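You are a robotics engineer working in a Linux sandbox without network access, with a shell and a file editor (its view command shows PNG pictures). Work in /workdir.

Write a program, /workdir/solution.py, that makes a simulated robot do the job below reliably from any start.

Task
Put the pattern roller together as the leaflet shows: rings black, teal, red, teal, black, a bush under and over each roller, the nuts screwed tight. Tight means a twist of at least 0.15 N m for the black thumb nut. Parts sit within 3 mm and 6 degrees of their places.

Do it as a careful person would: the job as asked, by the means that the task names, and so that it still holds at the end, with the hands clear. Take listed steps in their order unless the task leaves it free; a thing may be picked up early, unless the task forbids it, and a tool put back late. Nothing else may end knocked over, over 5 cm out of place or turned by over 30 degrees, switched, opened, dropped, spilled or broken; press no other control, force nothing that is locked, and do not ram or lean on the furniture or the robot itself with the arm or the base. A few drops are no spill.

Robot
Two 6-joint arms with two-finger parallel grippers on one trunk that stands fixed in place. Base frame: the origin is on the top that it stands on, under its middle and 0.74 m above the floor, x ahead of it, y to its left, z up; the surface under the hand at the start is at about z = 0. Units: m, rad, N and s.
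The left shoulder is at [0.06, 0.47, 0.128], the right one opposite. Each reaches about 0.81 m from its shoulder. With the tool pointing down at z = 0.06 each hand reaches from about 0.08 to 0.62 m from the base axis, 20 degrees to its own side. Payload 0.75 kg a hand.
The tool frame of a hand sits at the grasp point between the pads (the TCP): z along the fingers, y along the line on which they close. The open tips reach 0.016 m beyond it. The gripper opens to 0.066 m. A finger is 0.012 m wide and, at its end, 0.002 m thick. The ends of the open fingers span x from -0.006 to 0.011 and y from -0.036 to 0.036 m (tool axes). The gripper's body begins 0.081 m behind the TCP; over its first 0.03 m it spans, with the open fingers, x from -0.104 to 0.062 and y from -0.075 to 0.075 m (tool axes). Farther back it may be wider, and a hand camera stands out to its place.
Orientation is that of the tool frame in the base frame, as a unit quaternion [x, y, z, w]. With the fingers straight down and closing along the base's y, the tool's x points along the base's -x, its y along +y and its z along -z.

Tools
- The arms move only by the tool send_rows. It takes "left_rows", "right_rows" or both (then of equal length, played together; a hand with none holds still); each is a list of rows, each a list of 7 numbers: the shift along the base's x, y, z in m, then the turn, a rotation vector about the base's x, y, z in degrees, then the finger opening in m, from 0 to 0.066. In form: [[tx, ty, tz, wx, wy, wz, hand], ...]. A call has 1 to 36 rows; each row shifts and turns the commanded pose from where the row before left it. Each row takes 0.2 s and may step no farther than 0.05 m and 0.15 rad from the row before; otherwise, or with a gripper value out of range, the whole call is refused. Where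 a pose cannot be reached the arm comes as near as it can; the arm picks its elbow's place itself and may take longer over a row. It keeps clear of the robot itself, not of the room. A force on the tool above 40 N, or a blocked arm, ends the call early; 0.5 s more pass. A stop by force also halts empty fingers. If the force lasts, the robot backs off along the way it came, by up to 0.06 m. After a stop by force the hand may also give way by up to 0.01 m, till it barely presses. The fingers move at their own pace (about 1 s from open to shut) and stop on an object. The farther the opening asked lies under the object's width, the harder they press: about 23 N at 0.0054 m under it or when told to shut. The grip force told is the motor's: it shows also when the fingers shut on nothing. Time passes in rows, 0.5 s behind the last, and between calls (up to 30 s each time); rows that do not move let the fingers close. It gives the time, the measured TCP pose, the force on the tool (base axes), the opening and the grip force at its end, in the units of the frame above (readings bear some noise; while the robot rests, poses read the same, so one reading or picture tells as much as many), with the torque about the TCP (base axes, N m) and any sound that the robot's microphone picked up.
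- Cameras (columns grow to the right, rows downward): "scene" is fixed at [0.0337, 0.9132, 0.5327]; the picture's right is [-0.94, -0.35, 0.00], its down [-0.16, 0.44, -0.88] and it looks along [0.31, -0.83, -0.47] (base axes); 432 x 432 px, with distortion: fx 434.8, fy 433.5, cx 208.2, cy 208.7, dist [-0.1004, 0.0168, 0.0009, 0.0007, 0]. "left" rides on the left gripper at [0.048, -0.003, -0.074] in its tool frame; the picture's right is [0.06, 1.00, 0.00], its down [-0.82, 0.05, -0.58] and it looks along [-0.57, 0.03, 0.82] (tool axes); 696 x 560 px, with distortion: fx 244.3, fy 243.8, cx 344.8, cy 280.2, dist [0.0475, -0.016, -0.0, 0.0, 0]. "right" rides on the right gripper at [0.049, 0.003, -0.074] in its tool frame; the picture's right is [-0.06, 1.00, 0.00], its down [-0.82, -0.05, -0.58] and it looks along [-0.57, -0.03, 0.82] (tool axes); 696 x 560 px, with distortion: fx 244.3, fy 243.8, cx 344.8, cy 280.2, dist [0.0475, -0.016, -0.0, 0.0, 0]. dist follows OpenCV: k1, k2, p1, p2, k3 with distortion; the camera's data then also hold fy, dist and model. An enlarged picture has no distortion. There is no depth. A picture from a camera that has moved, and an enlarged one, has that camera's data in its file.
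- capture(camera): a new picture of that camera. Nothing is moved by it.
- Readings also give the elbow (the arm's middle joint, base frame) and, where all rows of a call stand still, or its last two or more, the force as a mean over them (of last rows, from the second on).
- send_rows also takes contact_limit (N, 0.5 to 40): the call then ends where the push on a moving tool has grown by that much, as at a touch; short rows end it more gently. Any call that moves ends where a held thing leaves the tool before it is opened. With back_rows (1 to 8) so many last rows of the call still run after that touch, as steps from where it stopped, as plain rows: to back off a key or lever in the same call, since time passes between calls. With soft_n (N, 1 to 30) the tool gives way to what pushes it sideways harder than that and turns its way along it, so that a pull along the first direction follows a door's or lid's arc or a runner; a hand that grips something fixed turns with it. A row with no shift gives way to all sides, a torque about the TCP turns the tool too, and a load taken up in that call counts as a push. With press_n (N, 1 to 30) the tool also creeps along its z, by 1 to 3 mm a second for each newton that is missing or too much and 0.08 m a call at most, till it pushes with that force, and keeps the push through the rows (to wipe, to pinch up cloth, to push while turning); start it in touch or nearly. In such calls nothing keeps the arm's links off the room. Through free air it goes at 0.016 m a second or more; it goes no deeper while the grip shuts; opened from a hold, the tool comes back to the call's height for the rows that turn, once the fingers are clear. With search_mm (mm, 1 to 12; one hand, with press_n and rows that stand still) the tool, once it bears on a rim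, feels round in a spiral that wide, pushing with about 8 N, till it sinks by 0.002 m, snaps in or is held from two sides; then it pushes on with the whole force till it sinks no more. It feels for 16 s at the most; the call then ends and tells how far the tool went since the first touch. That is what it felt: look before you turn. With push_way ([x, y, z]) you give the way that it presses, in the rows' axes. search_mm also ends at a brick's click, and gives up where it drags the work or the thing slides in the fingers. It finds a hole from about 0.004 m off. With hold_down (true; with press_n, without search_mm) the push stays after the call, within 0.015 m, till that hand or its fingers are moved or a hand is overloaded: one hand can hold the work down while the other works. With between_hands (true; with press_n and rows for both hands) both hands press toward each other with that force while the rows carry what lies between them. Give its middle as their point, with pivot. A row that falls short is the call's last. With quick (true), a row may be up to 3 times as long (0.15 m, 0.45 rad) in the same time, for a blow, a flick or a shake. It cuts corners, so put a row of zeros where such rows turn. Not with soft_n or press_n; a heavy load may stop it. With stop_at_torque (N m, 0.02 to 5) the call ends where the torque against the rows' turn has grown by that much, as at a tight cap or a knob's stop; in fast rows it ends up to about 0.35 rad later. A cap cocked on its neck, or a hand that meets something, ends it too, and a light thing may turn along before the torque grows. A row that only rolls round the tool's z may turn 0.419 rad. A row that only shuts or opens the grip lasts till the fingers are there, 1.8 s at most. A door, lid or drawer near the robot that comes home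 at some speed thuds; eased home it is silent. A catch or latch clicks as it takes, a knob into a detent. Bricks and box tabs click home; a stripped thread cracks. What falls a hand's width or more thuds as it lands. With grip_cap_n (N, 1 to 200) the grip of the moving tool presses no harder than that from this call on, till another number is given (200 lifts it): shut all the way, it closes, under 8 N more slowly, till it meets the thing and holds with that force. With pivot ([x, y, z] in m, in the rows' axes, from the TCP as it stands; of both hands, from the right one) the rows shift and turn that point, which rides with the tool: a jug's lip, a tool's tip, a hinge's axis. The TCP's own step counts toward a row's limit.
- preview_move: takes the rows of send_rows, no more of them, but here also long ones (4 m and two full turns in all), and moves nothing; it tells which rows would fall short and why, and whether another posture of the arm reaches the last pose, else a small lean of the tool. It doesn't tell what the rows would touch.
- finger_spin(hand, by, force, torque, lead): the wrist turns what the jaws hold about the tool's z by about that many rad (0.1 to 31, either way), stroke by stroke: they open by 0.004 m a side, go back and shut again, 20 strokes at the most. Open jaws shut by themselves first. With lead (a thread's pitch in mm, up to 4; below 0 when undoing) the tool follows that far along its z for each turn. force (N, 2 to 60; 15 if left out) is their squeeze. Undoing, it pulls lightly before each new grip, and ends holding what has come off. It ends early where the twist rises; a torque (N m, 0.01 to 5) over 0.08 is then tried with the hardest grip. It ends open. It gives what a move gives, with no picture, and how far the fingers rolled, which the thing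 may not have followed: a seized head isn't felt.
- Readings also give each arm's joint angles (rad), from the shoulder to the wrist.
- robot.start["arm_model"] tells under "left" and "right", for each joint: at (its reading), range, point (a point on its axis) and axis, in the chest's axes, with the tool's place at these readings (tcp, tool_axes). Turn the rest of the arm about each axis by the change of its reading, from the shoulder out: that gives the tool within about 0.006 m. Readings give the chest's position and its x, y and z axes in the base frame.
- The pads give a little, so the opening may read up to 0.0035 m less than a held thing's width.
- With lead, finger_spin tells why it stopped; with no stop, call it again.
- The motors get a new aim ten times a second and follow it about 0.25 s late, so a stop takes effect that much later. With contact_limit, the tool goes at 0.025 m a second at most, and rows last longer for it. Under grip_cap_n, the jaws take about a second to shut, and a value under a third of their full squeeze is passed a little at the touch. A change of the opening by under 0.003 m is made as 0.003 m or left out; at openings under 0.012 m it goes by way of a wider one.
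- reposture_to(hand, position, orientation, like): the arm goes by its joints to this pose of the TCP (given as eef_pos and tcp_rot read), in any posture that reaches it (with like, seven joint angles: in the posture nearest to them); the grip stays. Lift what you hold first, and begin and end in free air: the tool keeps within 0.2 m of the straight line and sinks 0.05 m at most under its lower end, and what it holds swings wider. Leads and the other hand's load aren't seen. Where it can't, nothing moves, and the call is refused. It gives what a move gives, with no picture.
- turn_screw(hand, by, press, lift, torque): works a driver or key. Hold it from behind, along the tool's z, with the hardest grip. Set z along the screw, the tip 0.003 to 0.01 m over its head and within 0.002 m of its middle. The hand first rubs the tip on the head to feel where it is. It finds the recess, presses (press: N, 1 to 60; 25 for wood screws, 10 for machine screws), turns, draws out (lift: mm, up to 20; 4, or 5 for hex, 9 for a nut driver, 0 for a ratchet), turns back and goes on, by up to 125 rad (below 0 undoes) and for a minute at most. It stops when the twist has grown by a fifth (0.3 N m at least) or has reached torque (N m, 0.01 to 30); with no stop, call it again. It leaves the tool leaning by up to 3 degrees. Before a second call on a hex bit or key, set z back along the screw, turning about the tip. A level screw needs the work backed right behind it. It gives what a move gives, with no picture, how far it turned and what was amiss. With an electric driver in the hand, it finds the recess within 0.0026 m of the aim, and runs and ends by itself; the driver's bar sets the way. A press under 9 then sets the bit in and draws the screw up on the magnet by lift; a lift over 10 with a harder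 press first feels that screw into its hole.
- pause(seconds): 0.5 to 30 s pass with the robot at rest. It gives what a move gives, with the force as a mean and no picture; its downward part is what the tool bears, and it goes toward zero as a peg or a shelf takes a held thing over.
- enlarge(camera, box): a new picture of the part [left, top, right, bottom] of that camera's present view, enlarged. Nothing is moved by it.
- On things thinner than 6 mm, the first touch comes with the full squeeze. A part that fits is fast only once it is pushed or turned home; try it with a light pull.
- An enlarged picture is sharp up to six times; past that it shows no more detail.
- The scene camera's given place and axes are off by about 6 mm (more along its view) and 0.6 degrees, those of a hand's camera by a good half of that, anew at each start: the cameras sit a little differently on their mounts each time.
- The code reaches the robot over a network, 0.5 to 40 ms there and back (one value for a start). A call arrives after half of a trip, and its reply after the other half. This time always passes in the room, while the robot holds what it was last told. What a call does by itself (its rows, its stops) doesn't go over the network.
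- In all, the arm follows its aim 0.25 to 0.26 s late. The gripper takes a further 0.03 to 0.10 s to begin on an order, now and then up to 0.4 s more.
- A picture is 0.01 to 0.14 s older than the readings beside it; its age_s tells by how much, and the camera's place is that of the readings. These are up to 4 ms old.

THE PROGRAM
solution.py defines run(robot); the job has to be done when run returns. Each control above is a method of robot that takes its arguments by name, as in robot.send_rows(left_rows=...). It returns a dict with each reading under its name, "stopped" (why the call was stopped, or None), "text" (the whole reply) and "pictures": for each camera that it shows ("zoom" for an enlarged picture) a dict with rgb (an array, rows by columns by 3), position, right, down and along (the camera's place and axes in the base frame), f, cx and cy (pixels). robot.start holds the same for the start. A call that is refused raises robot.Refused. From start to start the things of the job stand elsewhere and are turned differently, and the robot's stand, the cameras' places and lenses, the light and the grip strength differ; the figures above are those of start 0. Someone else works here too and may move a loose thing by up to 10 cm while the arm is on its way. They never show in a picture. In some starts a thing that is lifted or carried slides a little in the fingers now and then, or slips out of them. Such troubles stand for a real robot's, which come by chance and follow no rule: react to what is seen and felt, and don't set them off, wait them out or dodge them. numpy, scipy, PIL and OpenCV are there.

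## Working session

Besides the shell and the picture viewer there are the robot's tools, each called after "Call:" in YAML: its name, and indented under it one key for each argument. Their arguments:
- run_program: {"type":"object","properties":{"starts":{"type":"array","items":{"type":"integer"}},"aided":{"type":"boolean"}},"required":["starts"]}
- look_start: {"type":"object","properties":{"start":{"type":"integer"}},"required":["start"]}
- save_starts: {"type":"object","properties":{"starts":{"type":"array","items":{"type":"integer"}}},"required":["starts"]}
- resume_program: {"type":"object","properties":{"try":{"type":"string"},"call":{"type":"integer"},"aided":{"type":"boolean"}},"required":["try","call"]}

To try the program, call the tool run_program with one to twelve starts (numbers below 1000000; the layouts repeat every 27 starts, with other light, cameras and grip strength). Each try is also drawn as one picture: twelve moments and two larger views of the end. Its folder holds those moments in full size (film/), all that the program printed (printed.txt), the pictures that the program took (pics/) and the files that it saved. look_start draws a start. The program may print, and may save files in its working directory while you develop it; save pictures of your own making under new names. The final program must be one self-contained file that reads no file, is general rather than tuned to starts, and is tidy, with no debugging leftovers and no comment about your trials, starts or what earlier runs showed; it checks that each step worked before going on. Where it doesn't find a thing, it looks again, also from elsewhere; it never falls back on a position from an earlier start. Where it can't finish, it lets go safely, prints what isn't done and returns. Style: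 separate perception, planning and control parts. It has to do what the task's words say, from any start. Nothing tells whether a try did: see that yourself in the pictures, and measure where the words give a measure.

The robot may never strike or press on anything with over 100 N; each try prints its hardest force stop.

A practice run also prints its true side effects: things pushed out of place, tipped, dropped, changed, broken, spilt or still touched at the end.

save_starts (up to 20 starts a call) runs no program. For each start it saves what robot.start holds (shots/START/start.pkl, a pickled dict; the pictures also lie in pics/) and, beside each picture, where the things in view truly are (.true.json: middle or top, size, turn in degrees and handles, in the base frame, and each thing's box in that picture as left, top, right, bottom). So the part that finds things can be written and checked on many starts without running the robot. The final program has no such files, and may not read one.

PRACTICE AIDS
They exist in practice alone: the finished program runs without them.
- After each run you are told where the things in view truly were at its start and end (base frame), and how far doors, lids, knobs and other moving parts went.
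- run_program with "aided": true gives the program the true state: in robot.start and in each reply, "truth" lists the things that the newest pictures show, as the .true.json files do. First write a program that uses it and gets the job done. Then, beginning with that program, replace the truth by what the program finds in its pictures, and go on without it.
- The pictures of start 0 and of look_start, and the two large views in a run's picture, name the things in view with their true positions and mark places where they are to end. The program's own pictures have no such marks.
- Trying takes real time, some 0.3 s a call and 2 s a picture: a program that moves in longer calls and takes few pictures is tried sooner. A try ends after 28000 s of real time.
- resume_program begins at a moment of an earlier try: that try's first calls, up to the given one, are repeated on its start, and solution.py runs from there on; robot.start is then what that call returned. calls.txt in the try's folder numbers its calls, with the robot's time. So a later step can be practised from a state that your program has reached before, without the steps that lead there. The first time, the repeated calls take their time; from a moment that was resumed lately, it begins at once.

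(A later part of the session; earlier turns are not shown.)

```bash
cd /workdir && sed -n 280,325p src/60_job.py; cat src/40_plan.py
```

```text
    def fetch(self, shape, seat):
        """Takes a part so that it can go on its seat, setting it down elsewhere first if need be. Returns the hand."""
        for _ in range(4):
            if not self.scene.trusted(shape):
                self.search(shape, self.nearest_hands(next((part.place for part in self.scene.loose if part.shape is shape), EY)))
            options = [(part, self.best_plan(part, seat)) for part in self.scene.trusted(shape)]
            part, plan = min(options, key=lambda option: option[0].failures + 0.6 * (option[1] is None)
                             + 2 * max(0.0, 0.65 - option[0].merit) + norm(option[0].place))
            part.failures += 1
            self.examine(plan[1] if plan else self.nearest_hands(part.place)[0], part)
            plan = self.best_plan(part, seat)
            if plan:
                note("plan", plan[1].side, round(plan[0].cost, 2), plan[0].hold.held[:3, 2], plan[0].opening, plan[0].back)
                self.take(plan[1], part, plan[0])
                return plan[1]
            self.restage(part, seat)
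        raise Trouble(f"no {shape.name} could be taken the right way")

    def restage(self, part, seat):
        """Moves a part to where it can be taken the right way, or at least turns it a step toward upright."""
        stages = [(LYING, False)] if part.shape is HANDLE else [(UPRIGHT, True), (UPRIGHT, False), (LYING, False)]
        for (tilts, last), hand in itertools.product(stages, self.nearest_hands(part.place)):
            spots = free_spots(self.scene, part, [each.model for each in (self.hands if last else [hand])])
            seats = [board_seat(part.shape, spot, tilts) for spot in spots if not last or self.can_finish_from(part, spot, seat)]
            for k, stage in enumerate(seats[:3]):
                pick = self.plan(hand, part, stage)
                if pick:
                    note("restage", hand.side, tilts[0], last, stage.poses[0][0][:3, 3] / MM, round(pick.cost, 2), pick.hold.held[:3, 2])
                    self.take(hand, part, pick)
                    self.put_down(hand, seats[k:])
                    part.failures = -1
                    return
        raise Trouble(f"the {part.shape.name} can't be gripped where it lies")

    def clear_round_cage(self):
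        """Moves away the parts that the rollers would shut in."""
        seats = [(shape, stud_seat(shape, stud, bottom)) for shape, stud, bottom in STEPS]
        rollers = [solid for shape, seat in seats if shape in (*RINGS, FOAM) for solid in Part(shape, seat.poses[0][0]).solids]
        for part in [part for part in self.scene.loose if JIG.distance(part.place) < 0.08 and part.shape not in (PLATE, HANDLE)]:
            if not any(plan_pick(hand.model, self.scene.solids() + rollers, part, hold, hand.q, 3 * MM)
                       for hold in holds(part.shape) for hand in self.hands):
                with contextlib.suppress(Trouble):
                    self.examine(self.nearest_hands(part.place)[0], part)
                    self.restage(part, dict(seats)[part.shape])



# ======================================================================================
# Planning: free space and ways through it
# ======================================================================================

WIDE_OPEN = 0.066
DOWN = np.diag([-1.0, 1.0, -1.0])
FAR = 30 * MM


def tool_axes(yaw, pitch=0.0):
    """The tool pointing down, tipped away from its camera by pitch and turned about the vertical by yaw."""
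    return about_z(yaw) @ about_y(-pitch) @ DOWN


class Cluster:
    """Small spheres that stand for a piece of the hand or its load, in the tool frame."""

    def __init__(self, centres, radius):
        self.centres, self.radius = np.asarray(centres), radius
        self.hub = (self.centres.min(0) + self.centres.max(0)) / 2
        self.reach = np.linalg.norm(self.centres - self.hub, axis=1).max() + radius


def block(low, high, radius=9 * MM):
    inner = Box(np.multiply(low, MM) + 0.7 * radius, np.multiply(high, MM) - 0.7 * radius)
    return Cluster(inner.surface(1.9 * radius), radius)


GRIPPER_BODY = [block((-30, -78, -112), (35, -26, -78)), block((-30, -26, -112), (35, 26, -78)),
                block((-30, 26, -112), (35, 78, -78)), block((30, -15, -102), (66, 15, -64)),
                block((-107, -37, -162), (-30, 37, -90)), Cluster([(0, 0, -0.13), (0, 0, -0.165), (0, 0, -0.2)], 0.048)]
# Cross sections of a finger in mm: z, then x from and to, then y beyond the pad from and to.
FINGER_SECTIONS = np.array([(-78, -28, 28, 7, 42), (-55, -28, 28, 7, 36), (-38, -22, 21, 5, 31),
                            (-25, -17, 16.1, 4, 19.7), (16, -2.5, 8.5, 0, 2)])


@functools.lru_cache(maxsize=64)
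def finger_clusters(opening):
    clusters = []
    for levels, radius in (((16, 12, 8, 4, 0, -5), 0.0), ((-10, -16, -22, -29, -36), 1 * MM), ((-44, -53, -62, -72), 2 * MM)):
        points = []
        for z in levels:
            x0, x1, y0, y1 = (np.interp(z, FINGER_SECTIONS[:, 0], column) for column in FINGER_SECTIONS.T[1:])
            across, out = np.linspace(x0, x1, 3 + int((x1 - x0) / 12)), np.linspace(y0, y1, 2 + int((y1 - y0) / 9))
            points += [(x, y, z) for x in across for y in out if x in (x0, x1) or y in (y0, y1)]
        points = np.array(points) * MM + EY * opening / 2
        clusters += [Cluster(points * (1, side, 1), radius) for side in (-1, 1)]
    return clusters


def load_clusters(shape, held):
    return [Cluster(apply(held, solid.surface(7 * MM)), 0.0) for solid in shape.hull]


def clearance(tools, clusters, solids):
    """The least distance between the clusters and the solids at each tool pose, up to FAR."""
    tools = np.asarray(tools).reshape(-1, 4, 4)
    R, p = tools[:, :3, :3].transpose(0, 2, 1), tools[:, None, :3, 3]
    hubs, reaches = np.array([c.hub for c in clusters]) @ R + p, np.array([c.reach for c in clusters])
    room = np.full(len(tools), FAR)
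    for solid in solids:
        near = solid.distance(hubs) - reaches < room[:, None]
        for k in np.flatnonzero(near.any(0)):
            at = np.flatnonzero(near[:, k])
            distance = solid.distance(clusters[k].centres @ R[at] + p[at]).min(1) - clusters[k].radius
            room[at] = np.minimum(room[at], distance)
    return room


def trunk_solids(model):
    """The robot's trunk and, last, the foot of this arm."""
    foot, trunk = apply(model.base, model.chain.shoulder)[:2], model.base[:2, 3]
    return [Cylinder(0.06, 0, 0.06, *trunk), Cylinder(0.04, 0, 1, *trunk), Cylinder(0.075, 0, 0.18, *foot), Cylinder(0.115, 0, 0.02, *foot)]


def arm_solids(model, q):
    shoulder, elbow, wrist, tool = model.links(q)
    return [rod_between(shoulder, elbow, 0.05), rod_between(elbow, wrist, 0.045), *trunk_solids(model)[2:],
            Placed(Box((-0.11, -0.08, -0.22), (0.07, 0.08, -0.06)), tool), Placed(Box((-0.03, -0.075, -0.06), (0.03, 0.075, 0.016)), tool)]


class Space:
    """The room that one arm has among these solids, with its fingers so far open and this load."""

    TRAVEL_ROOM = 16 * MM

    def __init__(self, model, solids, opening, load=()):
        self.model, self.opening = model, opening
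        self.solids = [*solids, *SURROUNDINGS, *trunk_solids(model)]
        self.clusters = [*finger_clusters(round(opening, 3)), *GRIPPER_BODY, *load]
        self.barred = Cylinder(0.126, 0, 0.092, *model.chain.shoulder[:2])

    def room(self, postures, floors=True):
        """The clearance of the hand, its load and the forearm in each posture; none where the robot bars it, round its foot."""
        links = [self.model.links(q) for q in postures]
        room = clearance([link[3] for link in links], self.clusters, self.solids + (FLOORS if floors else []))
        share = np.linspace(0.3, 1, 7)[:, None]
        forearms = np.array([elbow + share * (wrist - elbow) for _, elbow, wrist, _ in links])
        if forearms[..., 2].min() < 0.25 or forearms[..., 0].max() > 0.2:
            for solid in self.solids[:-2]:
                room = np.minimum(room, solid.distance(forearms).min(1) - 0.04)
        for k, (q, link) in enumerate(zip(postures, links)):
            if norm(link[3][:3, 3] - link[0]) < 0.3 and clearance(self.model.chain.forward(q), self.clusters, [self.barred])[0] < 0:
                room[k] = min(room[k], 0.0)
        return room

    def headroom(self, postures):
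        """How far the fingertips stay above the board and the table; the rest of the hand has to stay 5 mm higher."""
        tools = [self.model.tool(q) for q in postures]
        return np.minimum(clearance(tools, self.clusters[:2], FLOORS), clearance(tools, self.clusters[2:], FLOORS) - 5 * MM)

    def is_clear(self, stops, end_room):
        """Whether a way keeps its distance; near its ends it needs little more room than they have."""
        for step in (0.05, 0.009):
            postures = way_through(stops, step)
            need = np.full(len(postures), self.TRAVEL_ROOM)
            for end, room in zip((stops[0], stops[-1]), end_room):
                need = np.minimum(need, [room - 1.5 * MM + 0.12 * stride(q, end) for q in postures])
            if (self.room(postures) < need).any():
                return False
        return True

    def route(self, start, goal):
        """Postures to stop by on a clear way from start to goal."""
        end_room = self.room([start, goal])
        if self.is_clear([start, goal], end_room):
            return [goal]
        chance, trials = np.random.default_rng(0), []
        for lift in itertools.product((0, 0.04, 0.08, 0.14, 0.22), repeat=2):
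            trials.append([self.raised(q, height) for q, height in zip((start, goal), lift) if height])
            middle = (start + goal) / 2
            trials.append([self.raised(q, height) for q, height in zip((start, middle, goal), (lift[0], max(lift) + 0.06, lift[1])) if height])
        trials.sort(key=lambda vias: sum(map(stride, [start, *vias], [*vias, goal])))
        for _ in range(120):
            trials.append([self.raised(start + (goal - start) * share + chance.normal(size=6) * (0.1, 0.1, 0.15, 0.1, 0.2, 0.3),
                                       chance.uniform(0.03, 0.25)) for share in chance.uniform((0, 0.6), (0.4, 1))])
        for vias in trials:
            if vias and all(self.model.ease(q) > 0 for q in vias) and self.is_clear([start, *vias, goal], end_room):
                return [*vias, goal]
        raise Trouble("there is no clear way")

    def raised(self, q, height):
        """A posture with the hand higher up; where the arm is too short for that, it swings up."""
        T = self.model.tool(q)
        for share in (1, 0.6, 0.3):
            lifted = self.model.solve(shifted(T, share * height * EZ))
            if lifted is not None and np.abs(lifted - q).max() < 1.5:
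                q, height = lifted, (1 - share) * height
                break
        radius = max(norm((T[:3, 3] - self.model.links(q)[0])[:2]), 0.25)
        return q - np.array([0, height / radius, 0, 0, 0, 0])


def stride(a, b):
    """Roughly how far the hand's outermost parts move between two postures."""
    return norm((a - b) * (0.55, 0.5, 0.42, 0.22, 0.24, 0.13))


def way_through(stops, step):
    """Postures along straight lines in joint space, about this far apart at the hand."""
    postures = []
    for a, b in zip(stops, stops[1:]):
        count = 1 + int(stride(a, b) / step)
        postures += [a + (b - a) * (i + 1) / count for i in range(count)]
    return postures


def viewpoint(space, now, points, screens, distance, earlier=(), pitches=(-25, 0, 25)):
    """A posture near the present one from which the camera sees these points, from a direction unlike the earlier."""
    target, options = points.mean(0), []
    for yaw, pitch, back in itertools.product(range(-180, 180, 20), pitches, (0, 0.04, 0.09, 0.15)):
        R = tool_axes(yaw * DEG, pitch * DEG)
        T = pose(target - R @ (0.15 * back, 0, distance + back), R)
        q = space.model.solve(T)
        if q is not None:
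            eye = apply(T, space.model.mount[:3, 3])
            likeness = sum(max(0.0, 0.75 - angle(eye - target, other - target)) for other in earlier)
            cost = 0.5 * stride(q, now) + 4 * back + 1.5 * likeness + 0.4 * max(0.0, 0.2 - space.model.ease(q))
            options.append((cost + 0.3 * max(0.0, angle(eye - target, EZ) - 0.6), q, eye))
    options.sort(key=lambda option: option[0])
    best = (math.inf, None)
    for first in range(0, len(options), 16):
        batch = options[first:first + 16]
        for (cost, q, eye), room in zip(batch, space.room([option[1] for option in batch])):
            if room > 18 * MM and cost < best[0]:
                best = min(best, (cost + 2 * hidden(eye, points, screens).mean(), q), key=lambda option: option[0])
    if best[1] is None:
        raise Trouble("there is nowhere to look from")
    return best[1]


def well_seen(view, spots):
    sight = spots - view.eye
    steep = np.linalg.norm(sight[:, :2], axis=1) < -0.85 * sight[:, 2]
    return view.shows(view.project(spots), 30) & (sight @ view.T[:3, 2] > 0.15) & steep


def survey_posture(space, now, spots, wanted, screens, lens):
    """The posture from which the camera sees most of the wanted spots well, and which spots those are."""
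    options = []
    for x, y, z, yaw, pitch in itertools.product((-0.15, -0.05, 0.06), np.arange(-0.42, 0.43, 0.12), (0.2, 0.25),
                                                 range(-180, 180, 45), (-20, 0)):
        T = pose((x, y, z), tool_axes(yaw * DEG, pitch * DEG))
        q = space.model.solve(T)
        if q is not None:
            lens.T = T @ space.model.mount
            seen = well_seen(lens, spots)
            options.append(((wanted * seen).sum() / (1 + 0.5 * stride(q, now)), q, lens.eye, seen))
    options.sort(key=lambda option: -option[0])
    best = (0, None, None)
    for gain, q, eye, seen in options:
        if gain <= best[0]:
            break
        if space.room([q])[0] > 25 * MM:
            clear = seen & ~hidden(eye, spots, screens)
            best = max(best, (gain * (wanted * clear).sum() / (wanted * seen).sum(), q, clear), key=lambda option: option[0])
    return best[1:]
```

```bash
cd /workdir && cat src/45_grasp.py; cat src/25_shapes.py
```

```text
# ======================================================================================
# Planning: how to hold a part, take it and put it down
# ======================================================================================

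# held: the part's pose in the tool frame; width: between the pads
Hold = namedtuple("Hold", "held width cost")
# poses: the part's equivalent poses there, each with a cost; the rest are heights above them:
# hover to begin from, and entered, the highest at which it may be let go
Seat = namedtuple("Seat", "poses hover entered stud screwed")
# back: how far off the hand begins its approach
Pick = namedtuple("Pick", "cost hold symmetry opening back")
# pose: the part's pose at the seat; release: how far above that it is let go
Put = namedtuple("Put", "cost pose release")

BEARINGS = [about_z(k * 15 * DEG) for k in range(24)]
UPSIDE_DOWN = about_y(math.pi)
LET_GO = 9 * MM
# Tilts in degrees at which a part may be put on the board, each with a cost
UPRIGHT, LYING = [(0, 0.0), (20, 0.7), (-20, 0.7)], [(90, 0.0), (-90, 0.0)]


def symmetries(shape):
    """The turns that leave a part as it is."""
    turns = [np.eye(3)] if shape is HANDLE else BEARINGS[::12] if shape is PLATE else BEARINGS
    return turns + [UPSIDE_DOWN @ R for R in turns if shape.reversible]


def hold_at(anchor, R, width, cost, pad=PAD):
    """The hold with the pads' middle at a point of the part, and the tool's axes R in the part's frame."""
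    return Hold(inverse(pose(anchor - R @ pad, R)), width, cost)


def holds(shape):
    if shape is HANDLE:
        return [hold_at(0.043 * EZ, tool_axes(yaw, pitch * DEG), 23.3 * MM, abs(pitch - 15) / 100 + 0.4 * (pitch > 45))
                for yaw, pitch in itertools.product((0, math.pi), range(-100, 101, 10))]
    if shape is PLATE:
        return [hold_at(along * EY, tool_axes(math.pi / 2, pitch * DEG), shape.width, abs(pitch - 15) / 100 + 20 * abs(along))
                for along, pitch in itertools.product((0, -0.012, 0.012), range(-45, 51, 5))]
    found = []
    for pitch in np.arange(-150, 151, 10) * DEG if shape is NUT else np.arange(-60, 71, 10) * DEG:
        lowest = (5 * math.cos(pitch) + 5.5 * abs(math.sin(pitch)) + 1.5) * MM - shape.height / 2
        level = max(lowest, shape.height / 2 - 10 * MM - 0.1 * shape.height)
        if shape is NUT:
            level = lowest if abs(pitch) < 1 else -5 * MM
        found.append(hold_at(level * EZ, tool_axes(0, pitch), shape.width, 0.5 * abs(pitch - 5 * DEG)))
    return found


SPINNING_HOLD = hold_at(-3 * MM * EZ, DOWN, NUT.width, 0.0, PAD * (0, 1, 1))


def stud_seat(shape, stud, bottom):
    """The seat of a part whose underside ends at this level round a stud; the side plate's is round the middle one."""
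    place = (0, stud, bottom + shape.height / 2)
    turns = [R for R in symmetries(shape) if R[2, 2] > 0 or shape is HANDLE]
    return Seat([(pose(place, R), 0.0) for R in turns], TIP + 6 * MM - bottom, max(2.5 * MM, SHOULDER - 14 * MM - bottom), stud, shape is NUT)


def board_seat(shape, spot, tilts):
    poses = [(resting(shape, spot, R @ about_y(tilt * DEG)), cost) for tilt, cost in tilts for R in BEARINGS]
    return Seat(poses, 25 * MM, 2.5 * MM, None, False)


def strain(model, postures):
    return 3 * max(0.0, 0.22 - min(map(model.ease, postures)))


def plan_put(model, solids, hold, seat, now=None, slack=-0.04):
    """The best way to bring a part so held to its seat, or None."""
    space, to_tool, options = Space(model, solids, min(WIDE_OPEN, hold.width + LET_GO)), inverse(hold.held), []
    rises = np.r_[seat.hover + 8 * MM, seat.hover, np.linspace(seat.entered, 0, 1 + math.ceil(seat.entered / 0.015))]
    for P, cost in seat.poses:
        T, postures = P @ to_tool, []
        for rise in rises if T[2, 2] < 0.2 else ():
            q = model.solve(shifted(T, rise * EZ), slack)
            if q is None or (postures and np.abs(q - postures[-1]).max() > 0.8):
                break
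            postures.append(q)
        if len(postures) > 2:
            cost += strain(model, postures[:3]) + (0 if now is None else 0.2 * stride(now, postures[0]))
            options.append((cost + (0.4 * abs(postures[0][5] + 2.6) if seat.screwed and now is not None else 0), P, postures))
    best = None
    for cost, P, postures in sorted(options, key=lambda option: option[0]):
        if best and cost >= best.cost:
            break
        room = space.room(postures, floors=False)
        needed = np.where(rises[:len(room)] > seat.entered, 6 * MM, np.where(rises[:len(room)] < seat.entered, 5 * MM, 0.5 * MM))
        needed[-1] = 0.5 * MM if len(room) == len(rises) and room[-2] > 3.2 * MM else needed[-1]
        clear = int(np.cumprod((room > needed) & (space.headroom(postures) > 0.5 * MM)).sum())
        if clear > 2:
            put = Put(cost + 8 * rises[clear - 1] + 40 * max(0.0, 12 * MM - room[:2].min()), P, rises[clear - 1])
            best = put if best is None or put.cost < best.cost else best
    return best


def lift_of(part):
    """How far a part has to be lifted straight up."""
    return 55 * MM if part.shape is HANDLE and tilt_of(HANDLE, part.T) < 8 * DEG else 18 * MM


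def plan_pick(model, solids, part, hold, now, least_room=1.5 * MM):
    """The best way to take a part with this hold, or None. The solids include the part."""
    to_tool, options = inverse(hold.held), []
    for S in symmetries(part.shape):
        T = part.T @ pose(R=S) @ to_tool
        postures = [model.solve(shifted(T, way), -0.02) for way in (0, lift_of(part) * EZ, -0.04 * T[:3, 2])] if T[2, 2] < -0.3 else [None]
        if all(q is not None and np.abs(q - postures[0]).max() < 0.8 for q in postures):
            repeat = sum(max(0.0, 0.5 - 0.7 * norm(gap(T, tried)[3:])) for tried in part.tried)
            options.append((strain(model, postures) + 0.1 * stride(now, postures[0]) + 0.3 * abs(T[2, 1]) + repeat, S, T, postures[0]))
    best = None
    for play in (13 * MM, 8 * MM) if options else ():
        space = Space(model, solids, min(WIDE_OPEN, hold.width + play))
        grasps = [option[3] for option in options]
        rooms, headrooms = space.room(grasps, floors=False), space.headroom(grasps)
        for (cost, S, T, _), room, headroom in sorted(zip(options, rooms, headrooms), key=lambda row: row[0][0] - 150 * min(row[1], 6 * MM)):
            cost += 150 * (6 * MM - min(room, 6 * MM))
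            if room < least_room or headroom < 0.5 * MM or (best and cost >= best.cost):
                continue
            backs = np.arange(1, 11) * 7.5 * MM
            way = list(itertools.takewhile(lambda q: q is not None, (model.solve(shifted(T, -back * T[:3, 2])) for back in backs)))
            along = space.room(way, floors=False)
            free = np.flatnonzero((along > 10 * MM) & (backs[:len(way)] > 20 * MM))
            if len(free) and along[:free[0] + 1].min() > least_room:
                cost += 150 * max(0.0, min(room, 6 * MM) - along[:free[0] + 1].min())
                pick = Pick(cost, hold, pose(R=S), space.opening, backs[free[0]])
                best = pick if best is None or pick.cost < best.cost else best
    return best


def plan_transfer(model, scene, others, part, seat, now, choice=None):
    """The best pick after which this arm can bring the part to its seat, with the cost of both; or None."""
    with_part, without = scene.solids() + others, scene.solids(part) + others
    best = None
    for hold in sorted(choice or holds(part.shape), key=lambda hold: hold.cost):
        if best and hold.cost >= best.cost:
            break
        pick = plan_pick(model, with_part, part, hold, now)
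        put = plan_put(model, without, hold, seat) if pick and not (best and pick.cost + hold.cost >= best.cost) else None
        if put and (best is None or pick.cost + hold.cost + put.cost < best.cost):
            best = pick._replace(cost=pick.cost + hold.cost + put.cost)
    return best


def free_spots(scene, part, models):
    """Places on the board with room for a part and the fingers, those first that all these arms reach with ease."""
    spots = np.array([(x, y, 0.03) for x in np.arange(-0.12, 0.16, 0.02) for y in np.arange(-0.4, 0.37, 0.02)])
    room = np.min([solid.distance(spots) for solid in scene.solids(part)], axis=0) - part.shape.width / 2
    tall = np.min([solid.distance(spots + 0.1 * EZ) for solid in scene.solids(part)], axis=0)
    stretch = np.max([np.linalg.norm((spots - apply(model.base, model.chain.shoulder))[:, :2], axis=1) for model in models], axis=0)
    cost = 10 * np.abs(stretch - 0.45) + 20 * np.maximum(0, 0.05 - room) + 15 * np.maximum(0, 0.11 - tall)
    found = []
    for k in np.argsort(cost):
        if room[k] > 22 * MM and len(found) < 8 and all(norm(spots[k] - spot) > 0.035 for spot in found):
            found.append(spots[k])
    return found


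def inspection_posture(space, T, points, load, lens):
    """A posture near the tool pose T from which the camera sees these points beside the held part."""
    camera_side = unit((T[:3, :3] @ space.model.mount[:3, 3]) * (1, 1, 0))
    options = []
    for back, aside, up in itertools.product((-0.12, -0.08, -0.04, *np.arange(-0.01, 0.09, 0.01)), (0, 0.02, -0.02, 0.035, -0.035),
                                             (-0.07, -0.035, 0.006, 0.018, 0.03, 0.045)):
        there = shifted(T, up * EZ - back * camera_side + aside * cross(EZ, camera_side))
        lens.T = there @ space.model.mount
        covered = max(Placed(solid, there).blocks(lens.eye, points, 5 * MM).mean() for solid in load)
        options.append((math.hypot(back, 1.2 * aside, up) + 0.3 * max(covered, 1 - lens.shows(lens.project(points), 50).mean()), there))
    for _, there in sorted(options, key=lambda option: option[0]):
        q = space.model.solve(there, 0.02)
        if q is not None and space.room([q])[0] > 8 * MM:
            return q
    raise Trouble("there is no room to look past the held part")


# ======================================================================================
# Perception: what the things look like
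# ======================================================================================
# The world frame has its origin on the table under the cage's middle rod, with y toward the end rod.
# A shape lists its edges as an eye sees them, a sample every so many pixels (spacing). The edges of a
# pale one may vanish in a burnt-out picture. A part is looked at with pixels no smaller than finest.

PITCH = 53.25 * MM
BOARD_TOP, JIG_TOP, CAGE_FLOOR, SHOULDER, TIP = 14 * MM, 36 * MM, 41 * MM, 156 * MM, 168 * MM
END_ROD, MIDDLE_ROD, POST = PITCH, 0.0, -PITCH
BOARD = Box((-0.145, -0.44, -0.1), (0.185, 0.40, BOARD_TOP))
JIG = Box((-0.036, -0.09, BOARD_TOP), (0.036, 0.09, JIG_TOP))
SQUARE_POST = Box((-5.65 * MM, POST - 5.65 * MM, CAGE_FLOOR), (5.65 * MM, POST + 5.65 * MM, SHOULDER))
RODS = [Cylinder(4 * MM, CAGE_FLOOR, SHOULDER, 0, y) for y in (END_ROD, MIDDLE_ROD)]
STUDS = [Cylinder(3 * MM, SHOULDER, TIP, 0, y) for y in (END_ROD, MIDDLE_ROD, POST)]
POSTS = [SQUARE_POST, *RODS, *STUDS]
HANDLE_PEG = Box((-0.072, -0.2635, BOARD_TOP), (-0.058, -0.2495, 0.055))
FIXTURES = [JIG, Box((-0.02, -0.073, JIG_TOP), (0.02, 0.073, CAGE_FLOOR)), HANDLE_PEG,
            *[Box((0.096, y - 5 * MM, 0), (0.153, y + 5 * MM, 0.026)) for y in (-0.0345, 0.0345)]]
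FLOORS = [Box((-0.6, -1.5, -0.5), (0.5, 1.5, 0)), BOARD]
LEAFLET = Placed(Box((0, -0.235, 0), (0.3, 0.215, 0.32)), pose((0.2, 0, 0), about_y(29.5 * DEG)))
SURROUNDINGS = [Box((0.39, -1.5, 0), (0.9, 1.5, 1)), Box((0.21, -0.235, 0), (0.5, 0.215, 0.02)), LEAFLET,
                Box((-0.04, -0.56, 0), (0.08, -0.5, 0.035)), Box((-0.3, -1.2, 0), (0.4, -0.56, 0.1)),
                Box((-0.3, 0.58, 0), (0.4, 1.2, 0.1))]
PLATE_STORE = np.array([0.125, 0, 28.5 * MM])
WORK_AREA = Box((-0.26, -0.54, -1), (0.3, 0.54, 1))


def slab_outline(eye, z0, z1, cue, step):
    """Outline of a side plate that lies between two levels."""
    near, far = (z1, z0) if eye[2] > (z0 + z1) / 2 else (z0, z1)
    rows = stadium(PITCH, 19.8 * MM, near, cue, step)
    rows[((eye - rows[:, :3]) * rows[:, 6:9]).sum(1) > 0, 2] = far
    return rows


class Bench:
    """The board with the jig and the cage in it."""

    spacing, contrast, pale = 7, 0.1, True
    solids = [JIG, SQUARE_POST, *RODS]

    def __init__(self, board=True, cage=True):
        self.board, self.cage = board, cage

    def edges(self, eye, step):
        rows = [slab_outline(eye, JIG_TOP + 1 * MM, CAGE_FLOOR, BLUE, 0.7 * step)]
        if self.board:
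            corners = [BOARD.centre + BOARD.half * (x, y, 1) for x, y in ((-1, -1), (1, -1), (1, 1), (-1, 1))]
            rows += [line(corners[i - 1], corners[i], out, LIGHT, 1.5 * step) for i, out in enumerate((-EX, -EY, EX, EY))]
        if self.cage:
            rows += [box_edges(eye, JIG, YELLOW, step, None), box_edges(eye, SQUARE_POST, ANY, step, None)]
            rows += [limbs(eye, 4 * MM, CAGE_FLOOR, SHOULDER, ANY, step, 0, y) for y in (END_ROD, MIDDLE_ROD)]
        return np.vstack(rows)


class Cage:
    """The cage seen from near by, with its studs."""

    spacing, contrast, pale = 7, 0.1, True
    solids = [SQUARE_POST, *RODS, *[Cylinder(2.8 * MM, SHOULDER, TIP - 1 * MM, 0, y) for y in (END_ROD, MIDDLE_ROD, POST)]]

    def edges(self, eye, step):
        rows = [slab_outline(eye, JIG_TOP + 1 * MM, CAGE_FLOOR, BLUE, 1.5 * step), box_edges(eye, SQUARE_POST, ANY, 2 * step, None)]
        rows += [limbs(eye, 4 * MM, CAGE_FLOOR, SHOULDER - 1 * MM, ANY, 2 * step, 0, y) for y in (END_ROD, MIDDLE_ROD)]
        for y in (END_ROD, MIDDLE_ROD, POST):
            bearing, half = facing(eye, 0, y, 3 * MM)
            rows += [limbs(eye, 2.9 * MM, SHOULDER + 1 * MM, TIP - 1 * MM, ANY, step / 2, 0, y),
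                     arc(np.array([0, y, TIP]), 2 * MM, ANY, step / 2),
                     arc(np.array([0, y, TIP - 1 * MM]), 2.9 * MM, ANY, step / 2, bearing + half, 2 * math.pi - 2 * half)]
        return np.vstack(rows)


class Fingers:
    """The two fingers in the tool frame. Their corners are given as x, y beyond the pad, z in mm."""

    spacing, contrast, pale, solids = 5, 0.15, False, []
    TIP_NEAR, TIP_FAR, TIP_OUT = (8.15, -0.1, 16), (-1.74, -0.1, 16), (8.15, 1.6, 16)
    ROOT_FAR, ROOT_OUT = (-20.7, 5.17, -35), (16.1, 19.7, -25)
    BLADE = [TIP_NEAR, TIP_FAR, TIP_OUT, ROOT_OUT, ROOT_FAR, (-28, 7, -55), (16, 7, -45)]
    BASE = [ROOT_OUT, (19, 31, -36), (27, 33, -46), (28, 42, -66), (28, 7, -66), (-28, 7, -55), (-28, 7, -78), (-28, 42, -78)]

    def __init__(self, opening):
        self.opening = opening

    def corners(self, corners, side):
        return (np.array(corners) * MM + EY * self.opening / 2) * (1, side, 1)

    def edges(self, eye, step):
        rows = []
        for side in (-1, 1):
            near, far, out, root_far, root_out = self.corners(
                [self.TIP_NEAR, self.TIP_FAR, self.TIP_OUT, self.ROOT_FAR, self.ROOT_OUT], side)
            rows += [line(0.9 * near + 0.1 * far, 0.9 * far + 0.1 * near, -side * EY, DARK, 1 * MM),
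                     line(0.97 * far + 0.03 * root_far, root_far, -side * EY, DARK, 1.8 * MM),
                     line(0.95 * out + 0.05 * root_out, root_out, EX, DARK, 1.5 * MM)]
        return np.vstack(rows)

    def mask(self, view, tool):
        """Marks what the hand hides in a picture of its own camera."""
        rail = np.array([(x, y, z) for x in (-0.03, 0.033) for y in (-0.078, 0.078) for z in (-0.080, -0.11)])
        bodies = [self.corners(body, side) for body in (self.BLADE, self.BASE) for side in (-1, 1)]
        for corners in bodies + [rail]:
            mix = np.linspace(0, 1, 9)[:, None, None, None]
            X = apply(tool, (mix * corners[:, None] + (1 - mix) * corners[None]).reshape(-1, 3))
            X = X[(X - view.eye) @ view.T[:3, 2] > 4 * MM]
            if len(X) > 2:
                outline = cv2.convexHull(np.clip(view.project(X), -4000, 4000).astype(np.int32))
                cv2.fillConvexPoly(view.free, outline, 0)
        view.free = cv2.erode(view.free, np.ones((3 + 2 * int(view.focal[0] / 160),) * 2, np.uint8))


class Round:
    """A cylindrical part with a bore along z. Like every part, it has its origin in the middle of the bore."""

    spacing, contrast, finest, bore, reversible = 4, 0.1, 0.17 * MM, 4.5 * MM, True

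    def __init__(self, name, radius, height, cue, relief=0.0):
        self.name, self.cue, self.pale = name, cue, cue is WHITE
        self.radius, self.height, self.relief = radius * MM, height * MM, relief * MM
        self.width = 2 * (self.radius + self.relief)
        self.solids = [Cylinder(self.radius, -self.height / 2, self.height / 2)]
        self.hull = [Cylinder(self.width / 2, -self.height / 2, self.height / 2)]
        self.corners = revolved([(self.width / 2, -self.height / 2), (self.width / 2, self.height / 2)])

    def edges(self, eye, step):
        bearing, half = facing(eye, 0, 0, self.radius)
        rows = [] if self.relief else [limbs(eye, self.radius, -self.height / 2, self.height / 2, self.cue, step)]
        for way in (-1, 1):
            face = way * self.height / 2 * EZ
            if eye[2] * way > self.height / 2:
                rows += [arc(face, self.radius, self.cue, step, bearing + half, 2 * math.pi - 2 * half),
                         arc(face, self.radius, ANY, step, bearing - half, 2 * half), arc(face, self.bore, ANY, step / 2)]
            elif half > 0.05:
                rows.append(arc(face, self.radius, self.cue, step * (3 if self.relief else 1), bearing - half, 2 * half))
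                rows[-1][:, 8] = way
        return np.vstack(rows or [np.zeros((0, 12))])


class Ribbed(Round):
    """A ring with two ribs round it."""

    RIB = (1.7 * MM, 4.65 * MM)

    def __init__(self, *arguments, **options):
        super().__init__(*arguments, **options)
        profile = [(self.radius, self.height / 2), (self.width / 2, self.RIB[1])]
        self.outline = revolved([(radius, way * z) for radius, z in profile for way in (-1, 1)], 72)

    def edges(self, eye, step):
        way, (bearing, half) = math.copysign(1, eye[2]), facing(eye, 0, 0, self.radius)
        rows = [silhouette(eye, self.outline, ANY, step)]
        if abs(eye[2]) > self.height:
            face = way * self.height / 2 * EZ
            rows += [arc(face, self.bore, ANY, step / 2), arc(face, self.radius, self.cue, step, bearing + half, 2 * math.pi - 2 * half)]
            rows += [arc(way * z * EZ, radius, cue, 2 * step, bearing - 0.7 * half, 1.4 * half)
                     for z, radius, cue in ((self.RIB[1], self.radius, DARK), (self.RIB[0], self.width / 2, LIGHT)) if half > 0.05]
        return np.vstack(rows)


class Squeezed:
    """A rubber ring between the fingers: thinner along a direction by a share, and thicker across it."""

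    pale, solids = False, []

    def __init__(self, shape, direction, share):
        self.shape, self.spacing, self.contrast = shape, shape.spacing, shape.contrast
        self.warp = (1 + share / 2) * np.eye(3) - 1.5 * share * np.outer(direction, direction)

    def edges(self, eye, step):
        rows = self.shape.edges(np.linalg.solve(self.warp, eye), step)
        rows[:, :3] = rows[:, :3] @ self.warp
        return rows


class Nut:
    """A knurled base with a blind bore, under a conical cap."""

    name, cue, spacing, contrast, pale, finest, reversible = "thumb nut", DARK, 3, 0.1, False, 0.33 * MM, False
    height, width, bore = 20 * MM, 24.4 * MM, 3.25 * MM
    BASE = revolved(np.array([(10, -10), (11.7, -8.8), (11.7, 1.1), (10, 2.2), (6.8, 3.2)]) * MM)
    CAP = revolved(np.array([(6.8, 3.2), (8.5, 4.8), (6.4, 8.1), (0.1, 10)]) * MM)
    corners = np.vstack([BASE, CAP])
    solids, hull = [], [Cylinder(12.2 * MM, -10 * MM, 2 * MM), Cylinder(8.5 * MM, 2 * MM, 10 * MM)]

    def edges(self, eye, step):
        aside = unit(cross(EZ, eye)) * (11.7 + min(0.5, norm(unit(eye)[:2]))) * MM
        ridges = [side * aside + z * EZ for side in (-1, 1) for z in (-8.8 * MM, 1.1 * MM)]
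        base, cap = silhouette(eye, np.vstack([self.BASE, ridges]), DARK, step), silhouette(eye, self.CAP, DARK, step)
        rows = [outside(base, cap), outside(cap, base)]
        if step < 1.3 * MM and unit(eye)[2] > 0.6:
            bearing = math.atan2(eye[1], eye[0])
            rows += [arc(z * MM * EZ, radius * MM, ANY, step, bearing - 1, 2) for radius, z in ((8.5, 4.8), (6.4, 8.1))]
        if eye[2] < -self.height:
            rows.append(arc(-self.height / 2 * EZ, self.bore, ANY, step / 2))
        return np.vstack(rows)


class Handle:
    """A square sleeve with a wooden grip along -y."""

    name, cue, spacing, contrast, pale, finest, reversible = "handle", DARK, 5, 0.1, False, 0.25 * MM, True
    height, width, bore = 115 * MM, 24 * MM, 6.85 * MM
    SLEEVE = Box(np.array([-11.65, -11.65, -57.2]) * MM, np.array([11.65, 11.65, 57.2]) * MM)
    ALONG_GRIP = pose(R=turn(EX * math.pi / 2))
    GRIP = apply(ALONG_GRIP, revolved(np.array([(9, 30), (12.3, 38), (13.2, 60), (14.1, 85), (13.6, 110), (12.1, 130), (9, 134)]) * MM))
    solids = [SLEEVE, Placed(Cylinder(12 * MM, 38 * MM, 130 * MM), ALONG_GRIP), Placed(Cylinder(8.8 * MM, 0, 38 * MM), ALONG_GRIP)]
    hull = [SLEEVE, Placed(Cylinder(14 * MM, 34 * MM, 134 * MM), ALONG_GRIP), solids[2]]
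    corners = np.vstack([SLEEVE.surface(1), GRIP])

    def edges(self, eye, step):
        rows = [box_edges(eye, self.SLEEVE, DARK, step, None), silhouette(eye, self.GRIP, YELLOW, step)]
        rows[1] = rows[1][rows[1][:, 1] < -33 * MM]
        if abs(eye[2]) > self.height / 2:
            rows.append(square(self.bore, math.copysign(self.SLEEVE.half[2], eye[2]), DARK, step))
        return np.vstack(rows)


class SidePlate:
    """A flat bar along y, with a hole for each stud."""

    name, cue, spacing, contrast, pale, finest, reversible = "side plate", BLUE, 5, 0.1, False, 0.2 * MM, True
    height, width, bore = 5 * MM, 39.6 * MM, 3.7 * MM
    solids = hull = [Box((-width / 2, -PITCH, -height / 2), (width / 2, PITCH, height / 2)),
                     Cylinder(width / 2, -height / 2, height / 2, 0, PITCH), Cylinder(width / 2, -height / 2, height / 2, 0, -PITCH)]
    corners = np.vstack([solid.surface(5 * MM) for solid in hull[1:]])

    def edges(self, eye, step):
        face = math.copysign(self.height / 2, eye[2])
        holes = [arc(np.array([0, y, face]), self.bore, ANY, step / 2) for y in (-PITCH, 0, PITCH)]
        return np.vstack([slab_outline(eye, -self.height / 2, self.height / 2, BLUE, step), *holes])


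BUSH, FOAM = Round("white bush", 11, 9, WHITE), Round("foam roller", 24.4, 96, YELLOW)
BLACK_RING = Ribbed("black ring", 25.7, 13, DARK, relief=1.35)
TEAL_RING, RED_RING = Round("teal ring", 26, 17, TEAL, relief=1.3), Round("red ring", 26, 36, RED, relief=1.3)
RINGS = (BLACK_RING, TEAL_RING, RED_RING)
NUT, HANDLE, PLATE = Nut(), Handle(), SidePlate()
KIT = {FOAM: 1, RED_RING: 1, TEAL_RING: 2, PLATE: 1, HANDLE: 1, BLACK_RING: 2, BUSH: 4, NUT: 3}
```

```bash
cd /workdir && cat dev/lab.py dev/main_stub.py dev/offline.py dev/build.py; cat solution.py; python dev/build.py final.py
```

```text
import sys,glob,time,pickle,json
for _f in sorted(glob.glob('/workdir/src/[0-6]*.py')): exec(compile(open(_f).read(),_f,'exec'))
from probe import Log
from PIL import Image
np.set_printoptions(precision=1,suppress=True,linewidth=170)
J=[None]; NPIC=[0]
def note(*a):
    f=lambda x: '%.2f'%x if isinstance(x,float) and abs(x)>=.1 else '%.3f'%x if isinstance(x,float) else str(x)
    print('%4.0f'%J[0].link.readings['time_s'] if J[0] else '','p%d'%NPIC[0],*map(f,a))
def draw(v,shape,T,img=None,screens=(),reach=3):
    img=(255*(v.rgb/255)**.7).astype(np.uint8) if img is None else img
    s=Sighting(v,shape,T,reach,screens)
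    if len(s.points):
        m,w=s.match(T,2.0)
        for u,ww in zip(s.uv,w): cv2.circle(img,tuple(np.round(u*16).astype(int)),16,(0,255,0) if ww>0.3 else (255,0,255),-1,cv2.LINE_AA,4)
    return img
N=[0]
def show(tag,v,*things):
    img=None
    for sh,T in things: img=draw(v,sh,T,img)
    N[0]+=1; Image.fromarray(v.rgb if img is None else img).save(f'v{N[0]:03d}_{tag}.jpg',quality=92)
FITS={}; VIEWS={}
_vo=Hand.view_of
def _view_of(s,pic):
    v=_vo(s,pic); v.pic=pic; v.n=NPIC[0]; return v
Hand.view_of=_view_of
_look=Hand.look
def _lk(s,*a,**k):
    NPIC[0]+=1; v=_look(s,*a,**k)
    VIEWS[v.n]=dict(side=s.side,q=v.q,T=v.T,mount=s.model.mount,opening=v.opening,doubt=s.model.doubt(v.q),load=s.load and (s.load.shape.name,s.load.T.copy())); return v
Hand.look=_lk
_fs=fit_shape
def fit_shape(views,shape,T,prior,reaches,screens=(),expected=None,pivot=None):
    f=_fs(views,shape,T,prior,reaches,screens,expected,pivot)
    v=views[0]
    if J[0] and hasattr(v,'n') and not isinstance(shape,Fingers) and reaches and reaches[-1]<=3:
        key=(getattr(shape,'name',type(shape).__name__),)+tuple(np.round(T[:3,3]/.04).astype(int)); d=FITS.setdefault(v.n,{})
        if key not in d or d[key][0]<f.score: d[key]=(f.score,f.count,inverse(v.T)@f.T,inverse(v.T)@T)
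    return f
SHAPES={s.name:s for s in KIT}; SHAPES.update(Bench=Bench(),Cage=Cage())
def state(job):
    return dict(hands={h.side:{k:getattr(h,k) for k in('model','told_mount','aim','bias','aim_known','wish','heading','opening','held_width')}|dict(load=h.load and (h.load.shape.name,h.load.T.copy())) for h in job.hands},
        loose=[(p.shape.name,p.T,p.merit) for p in job.scene.loose],mounted=[(p.shape.name,p.T,p.merit) for p in job.scene.mounted],parked=[h.side for h in job.parked],calls=len(job.link.robot.log)-1+BASE[0])
BASE=[0]
def restore(job,st):
    for h in job.hands:
        for k,v in st['hands'][h.side].items(): setattr(h,k,v)
        h.load=h.load and Part(SHAPES[h.load[0]],h.load[1])
    job.scene.loose=[Part(SHAPES[n],T,m) for n,T,m in st['loose']]; job.scene.mounted=[Part(SHAPES[n],T,m) for n,T,m in st['mounted']]
    job.parked={h for h in job.hands if h.side in st['parked']}; BASE[0]=st['calls']
_ds=Job.do_step
def _do_step(s,*step):
    k=[i for i,x in enumerate(STEPS) if x==step][0]; st=state(s); pickle.dump(st,open(f'state{k}.pkl','wb')); note('step',k,'call',st['calls'],'cpu %.0f'%time.process_time())
    return _ds(s,*step)
Job.do_step=_do_step
def mapped(job):
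    for sh in KIT: print('  ',sh.name,' '.join('(%.0f,%.0f,%.0f t%.0f m%.2f)'%(*p.place*1e3,tilt_of(sh,p.T)/DEG,p.merit) for p in job.scene.loose if p.shape is sh))
def lab(f,resume=None):
    def run(robot):
        sys.stdout=open('out.txt','w',buffering=1); L=Log(robot)
        if resume:
            d=glob.glob(f'/workdir/runs/{resume[0]}')[0]; first=pickle.load(open(d+'/first.pkl','rb')); L.start={**first,**{k:v for k,v in robot.start.items() if k!='pictures'}}
            L.start['pictures']=first['pictures']
        else: first=robot.start
        pickle.dump(first,open('first.pkl','wb'))
        job=J[0]=Job(L)
        if resume: restore(job,pickle.load(open(d+f'/state{resume[1]}.pkl','rb')))
        try: f(job)
        except Exception:
            import traceback; traceback.print_exc(file=sys.stdout)
        finally:
            note('end','cpu %.0f'%time.process_time()); L.save(); pickle.dump((VIEWS,FITS),open('views.pkl','wb')); pickle.dump(state(job),open('state_end.pkl','wb')); sys.stdout.close(); sys.stdout=sys.__stdout__
    return run
import sys; sys.path.insert(0,'/workdir/dev')
from lab import *
def main(job):
    job.get_bearings(); mapped(job)
    try: job.clear_round_cage(); job.do(STEPS); job.go_over_nuts()
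    finally: job.withdraw()
run=lab(main)
import sys; sys.path.insert(0,'/workdir/dev')
from lab import *
from truth import layout
NM={'white bush':BUSH,'red leaf ring':RED_RING,'black thumb nut':NUT,'foam feed roller':FOAM,'black stripe ring':BLACK_RING,'teal dot ring':TEAL_RING,'roller handle':HANDLE,'blue side plate':PLATE}
def models():
    s=pickle.load(open('/workdir/shots/0/start.pkl','rb')); out={}
    for side in('left','right'):
        C=Chain(s['arm_model'][side],np.array(s['chest position'])); T=pose(s[side+'_eef_pos'],Rotation.from_quat(s[side+'_tcp_rot']).as_matrix())
        m=Kinematics(C,inverse(T)@View(s['pictures'][side]).told); m.restart(pose([-.33,-.04,0])); out[side]=m
    return out
def scene_of(k,rng=np.random.default_rng(0)):
    S=Scene(); off=np.array([.344,.026,0]) if k==8 else np.array([.33,.04,0])
    for t in layout(k):
        if t['name'] not in NM: continue
        sh=NM[t['name']]; c=np.array(t['centre'])-off; tl=t['tilt']
        if sh is HANDLE:
            R=about_z((t['yaw']+90)*DEG)@(about_y(77*DEG) if tl>60 else turn(tl*DEG*EX)); T=pose(c+R@[0,.061,0],R)
        elif tl<3 or tl>177: T=pose(c)
        else:
            b=np.abs(c[:2]-BOARD.centre[:2])-BOARD.half[:2]; o=np.sign(c[:2]-BOARD.centre[:2])*(b==b.max())
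            T=pose(c,leaning(math.atan2(o[1],o[0]) if tl<70 else rng.uniform(0,6.28),tl))
        S.loose.append(Part(sh,T))
    return S
STEPS=[(BUSH,END_ROD,41),(BUSH,MIDDLE_ROD,41),(BLACK_RING,END_ROD,50),(TEAL_RING,END_ROD,63),(RED_RING,END_ROD,80),(TEAL_RING,END_ROD,116),(BLACK_RING,END_ROD,133),(FOAM,MIDDLE_ROD,50),(BUSH,END_ROD,146),(BUSH,MIDDLE_ROD,146),(HANDLE,POST,41),(PLATE,0,156)]
if __name__=='__main__':
  M=models(); park={s:M[s].solve(pose([-.08,.42*(1 if s=='left' else -1.1),.27],tool_axes(0))) for s in M}
  for k in map(int,sys.argv[1:]):
    S=scene_of(k); out=''; t0=time.time()
    for sh,stud,b in STEPS:
        seat=stud_seat(sh,stud,b*MM); best=None
        for part in S.trusted(sh):
            for s,m in M.items():
                o='left' if s=='right' else 'right'; oth=arm_solids(M[o],park[o])
                p=plan_transfer(m,S,oth,part,seat,park[s])
                if p and (best is None or p.cost<best[0].cost): best=(p,part,s,plan_put(m,S.solids(part)+oth,p.hold,seat))
        if best is None: out+=' '+sh.name.upper()+'!!'; part=S.trusted(sh)[0] if S.trusted(sh) else None
        else:
            p,part,s,put=best; a=inverse(p.hold.held)[:3,2]; out+=' %s%s%.0f/%.1f/%.0f'%(sh.name[0],s[0].upper(),math.copysign(angle(a,-EZ),-p.hold.held[0,2])/DEG,p.cost,put.release*1e3)
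        if part: S.loose.remove(part); part.T=seat.poses[0][0]; S.mounted.append(part)
    print(k,out,'%.0fs'%(time.time()-t0),flush=True)
"""src/*.py -> a self-contained program (default /workdir/final.py); reports unused names."""
import ast,glob,re,sys
out=sys.argv[1] if len(sys.argv)>1 else '/workdir/final.py'
text=''.join(open(f).read() for f in sorted(glob.glob('/workdir/src/[0-6]*.py')))
lines=[l for l in text.split('\n') if not l.strip().startswith('note(')]
text='\n'.join(lines)
tree=ast.parse(text)
# assignments of a call to a local that is never read become plain calls
drop=[]
for fn in ast.walk(tree):
    if isinstance(fn,ast.FunctionDef):
        read={n.id for n in ast.walk(fn) if isinstance(n,ast.Name) and isinstance(n.ctx,ast.Load)}
        for n in ast.walk(fn):
            if isinstance(n,ast.Assign) and len(n.targets)==1 and isinstance(n.targets[0],ast.Name) and n.targets[0].id not in read:
                drop.append((n.lineno,n.targets[0].id,isinstance(n.value,ast.Call)))
for ln,name,call in drop:
    print('unused local',name,'line',ln,':',lines[ln-1].strip()[:90])
    if call: lines[ln-1]=lines[ln-1].replace(name+' = ','',1)
text='\n'.join(lines)
text=re.sub(r'\n{4,}','\n\n\n',text).rstrip()+'\n'
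tree=ast.parse(text); words=re.findall(r'[A-Za-z_]\w*',text)
for n in ast.walk(tree):
    names=[n.name] if isinstance(n,(ast.FunctionDef,ast.ClassDef)) else [n.id] if isinstance(n,ast.Name) and isinstance(n.ctx,ast.Store) else [n.attr] if isinstance(n,ast.Attribute) and isinstance(n.ctx,ast.Store) else [n.arg] if isinstance(n,ast.arg) else []
    for name in names:
        if words.count(name)<2 and name not in('run','_') and not name.startswith('__'): print('only once:',name,'line',n.lineno)
assert 'note(' not in text.replace('note_lost(','')
print('lines',text.count('\n'),'longest',max(map(len,text.split('\n'))))
open(out,'w').write(text)
import sys; sys.path.insert(0,'/workdir/dev')
from lab import *
def main(job):
    job.get_bearings(); mapped(job)
    try: job.clear_round_cage(); job.do(STEPS); job.go_over_nuts()
    finally: job.withdraw()
run=lab(main)
unused local off line 2141 : off = hand.settle(shifted(T, seat.hover * EZ), 0.5 * MM, point=apply(part.T, -part.shape.h
unused local off line 2269 : off = hand.settle(shifted(T, ABOVE_NUT), 1.2 * MM)
unused local first line 2296 : first = len(twists)
lines 2384 longest 147
```

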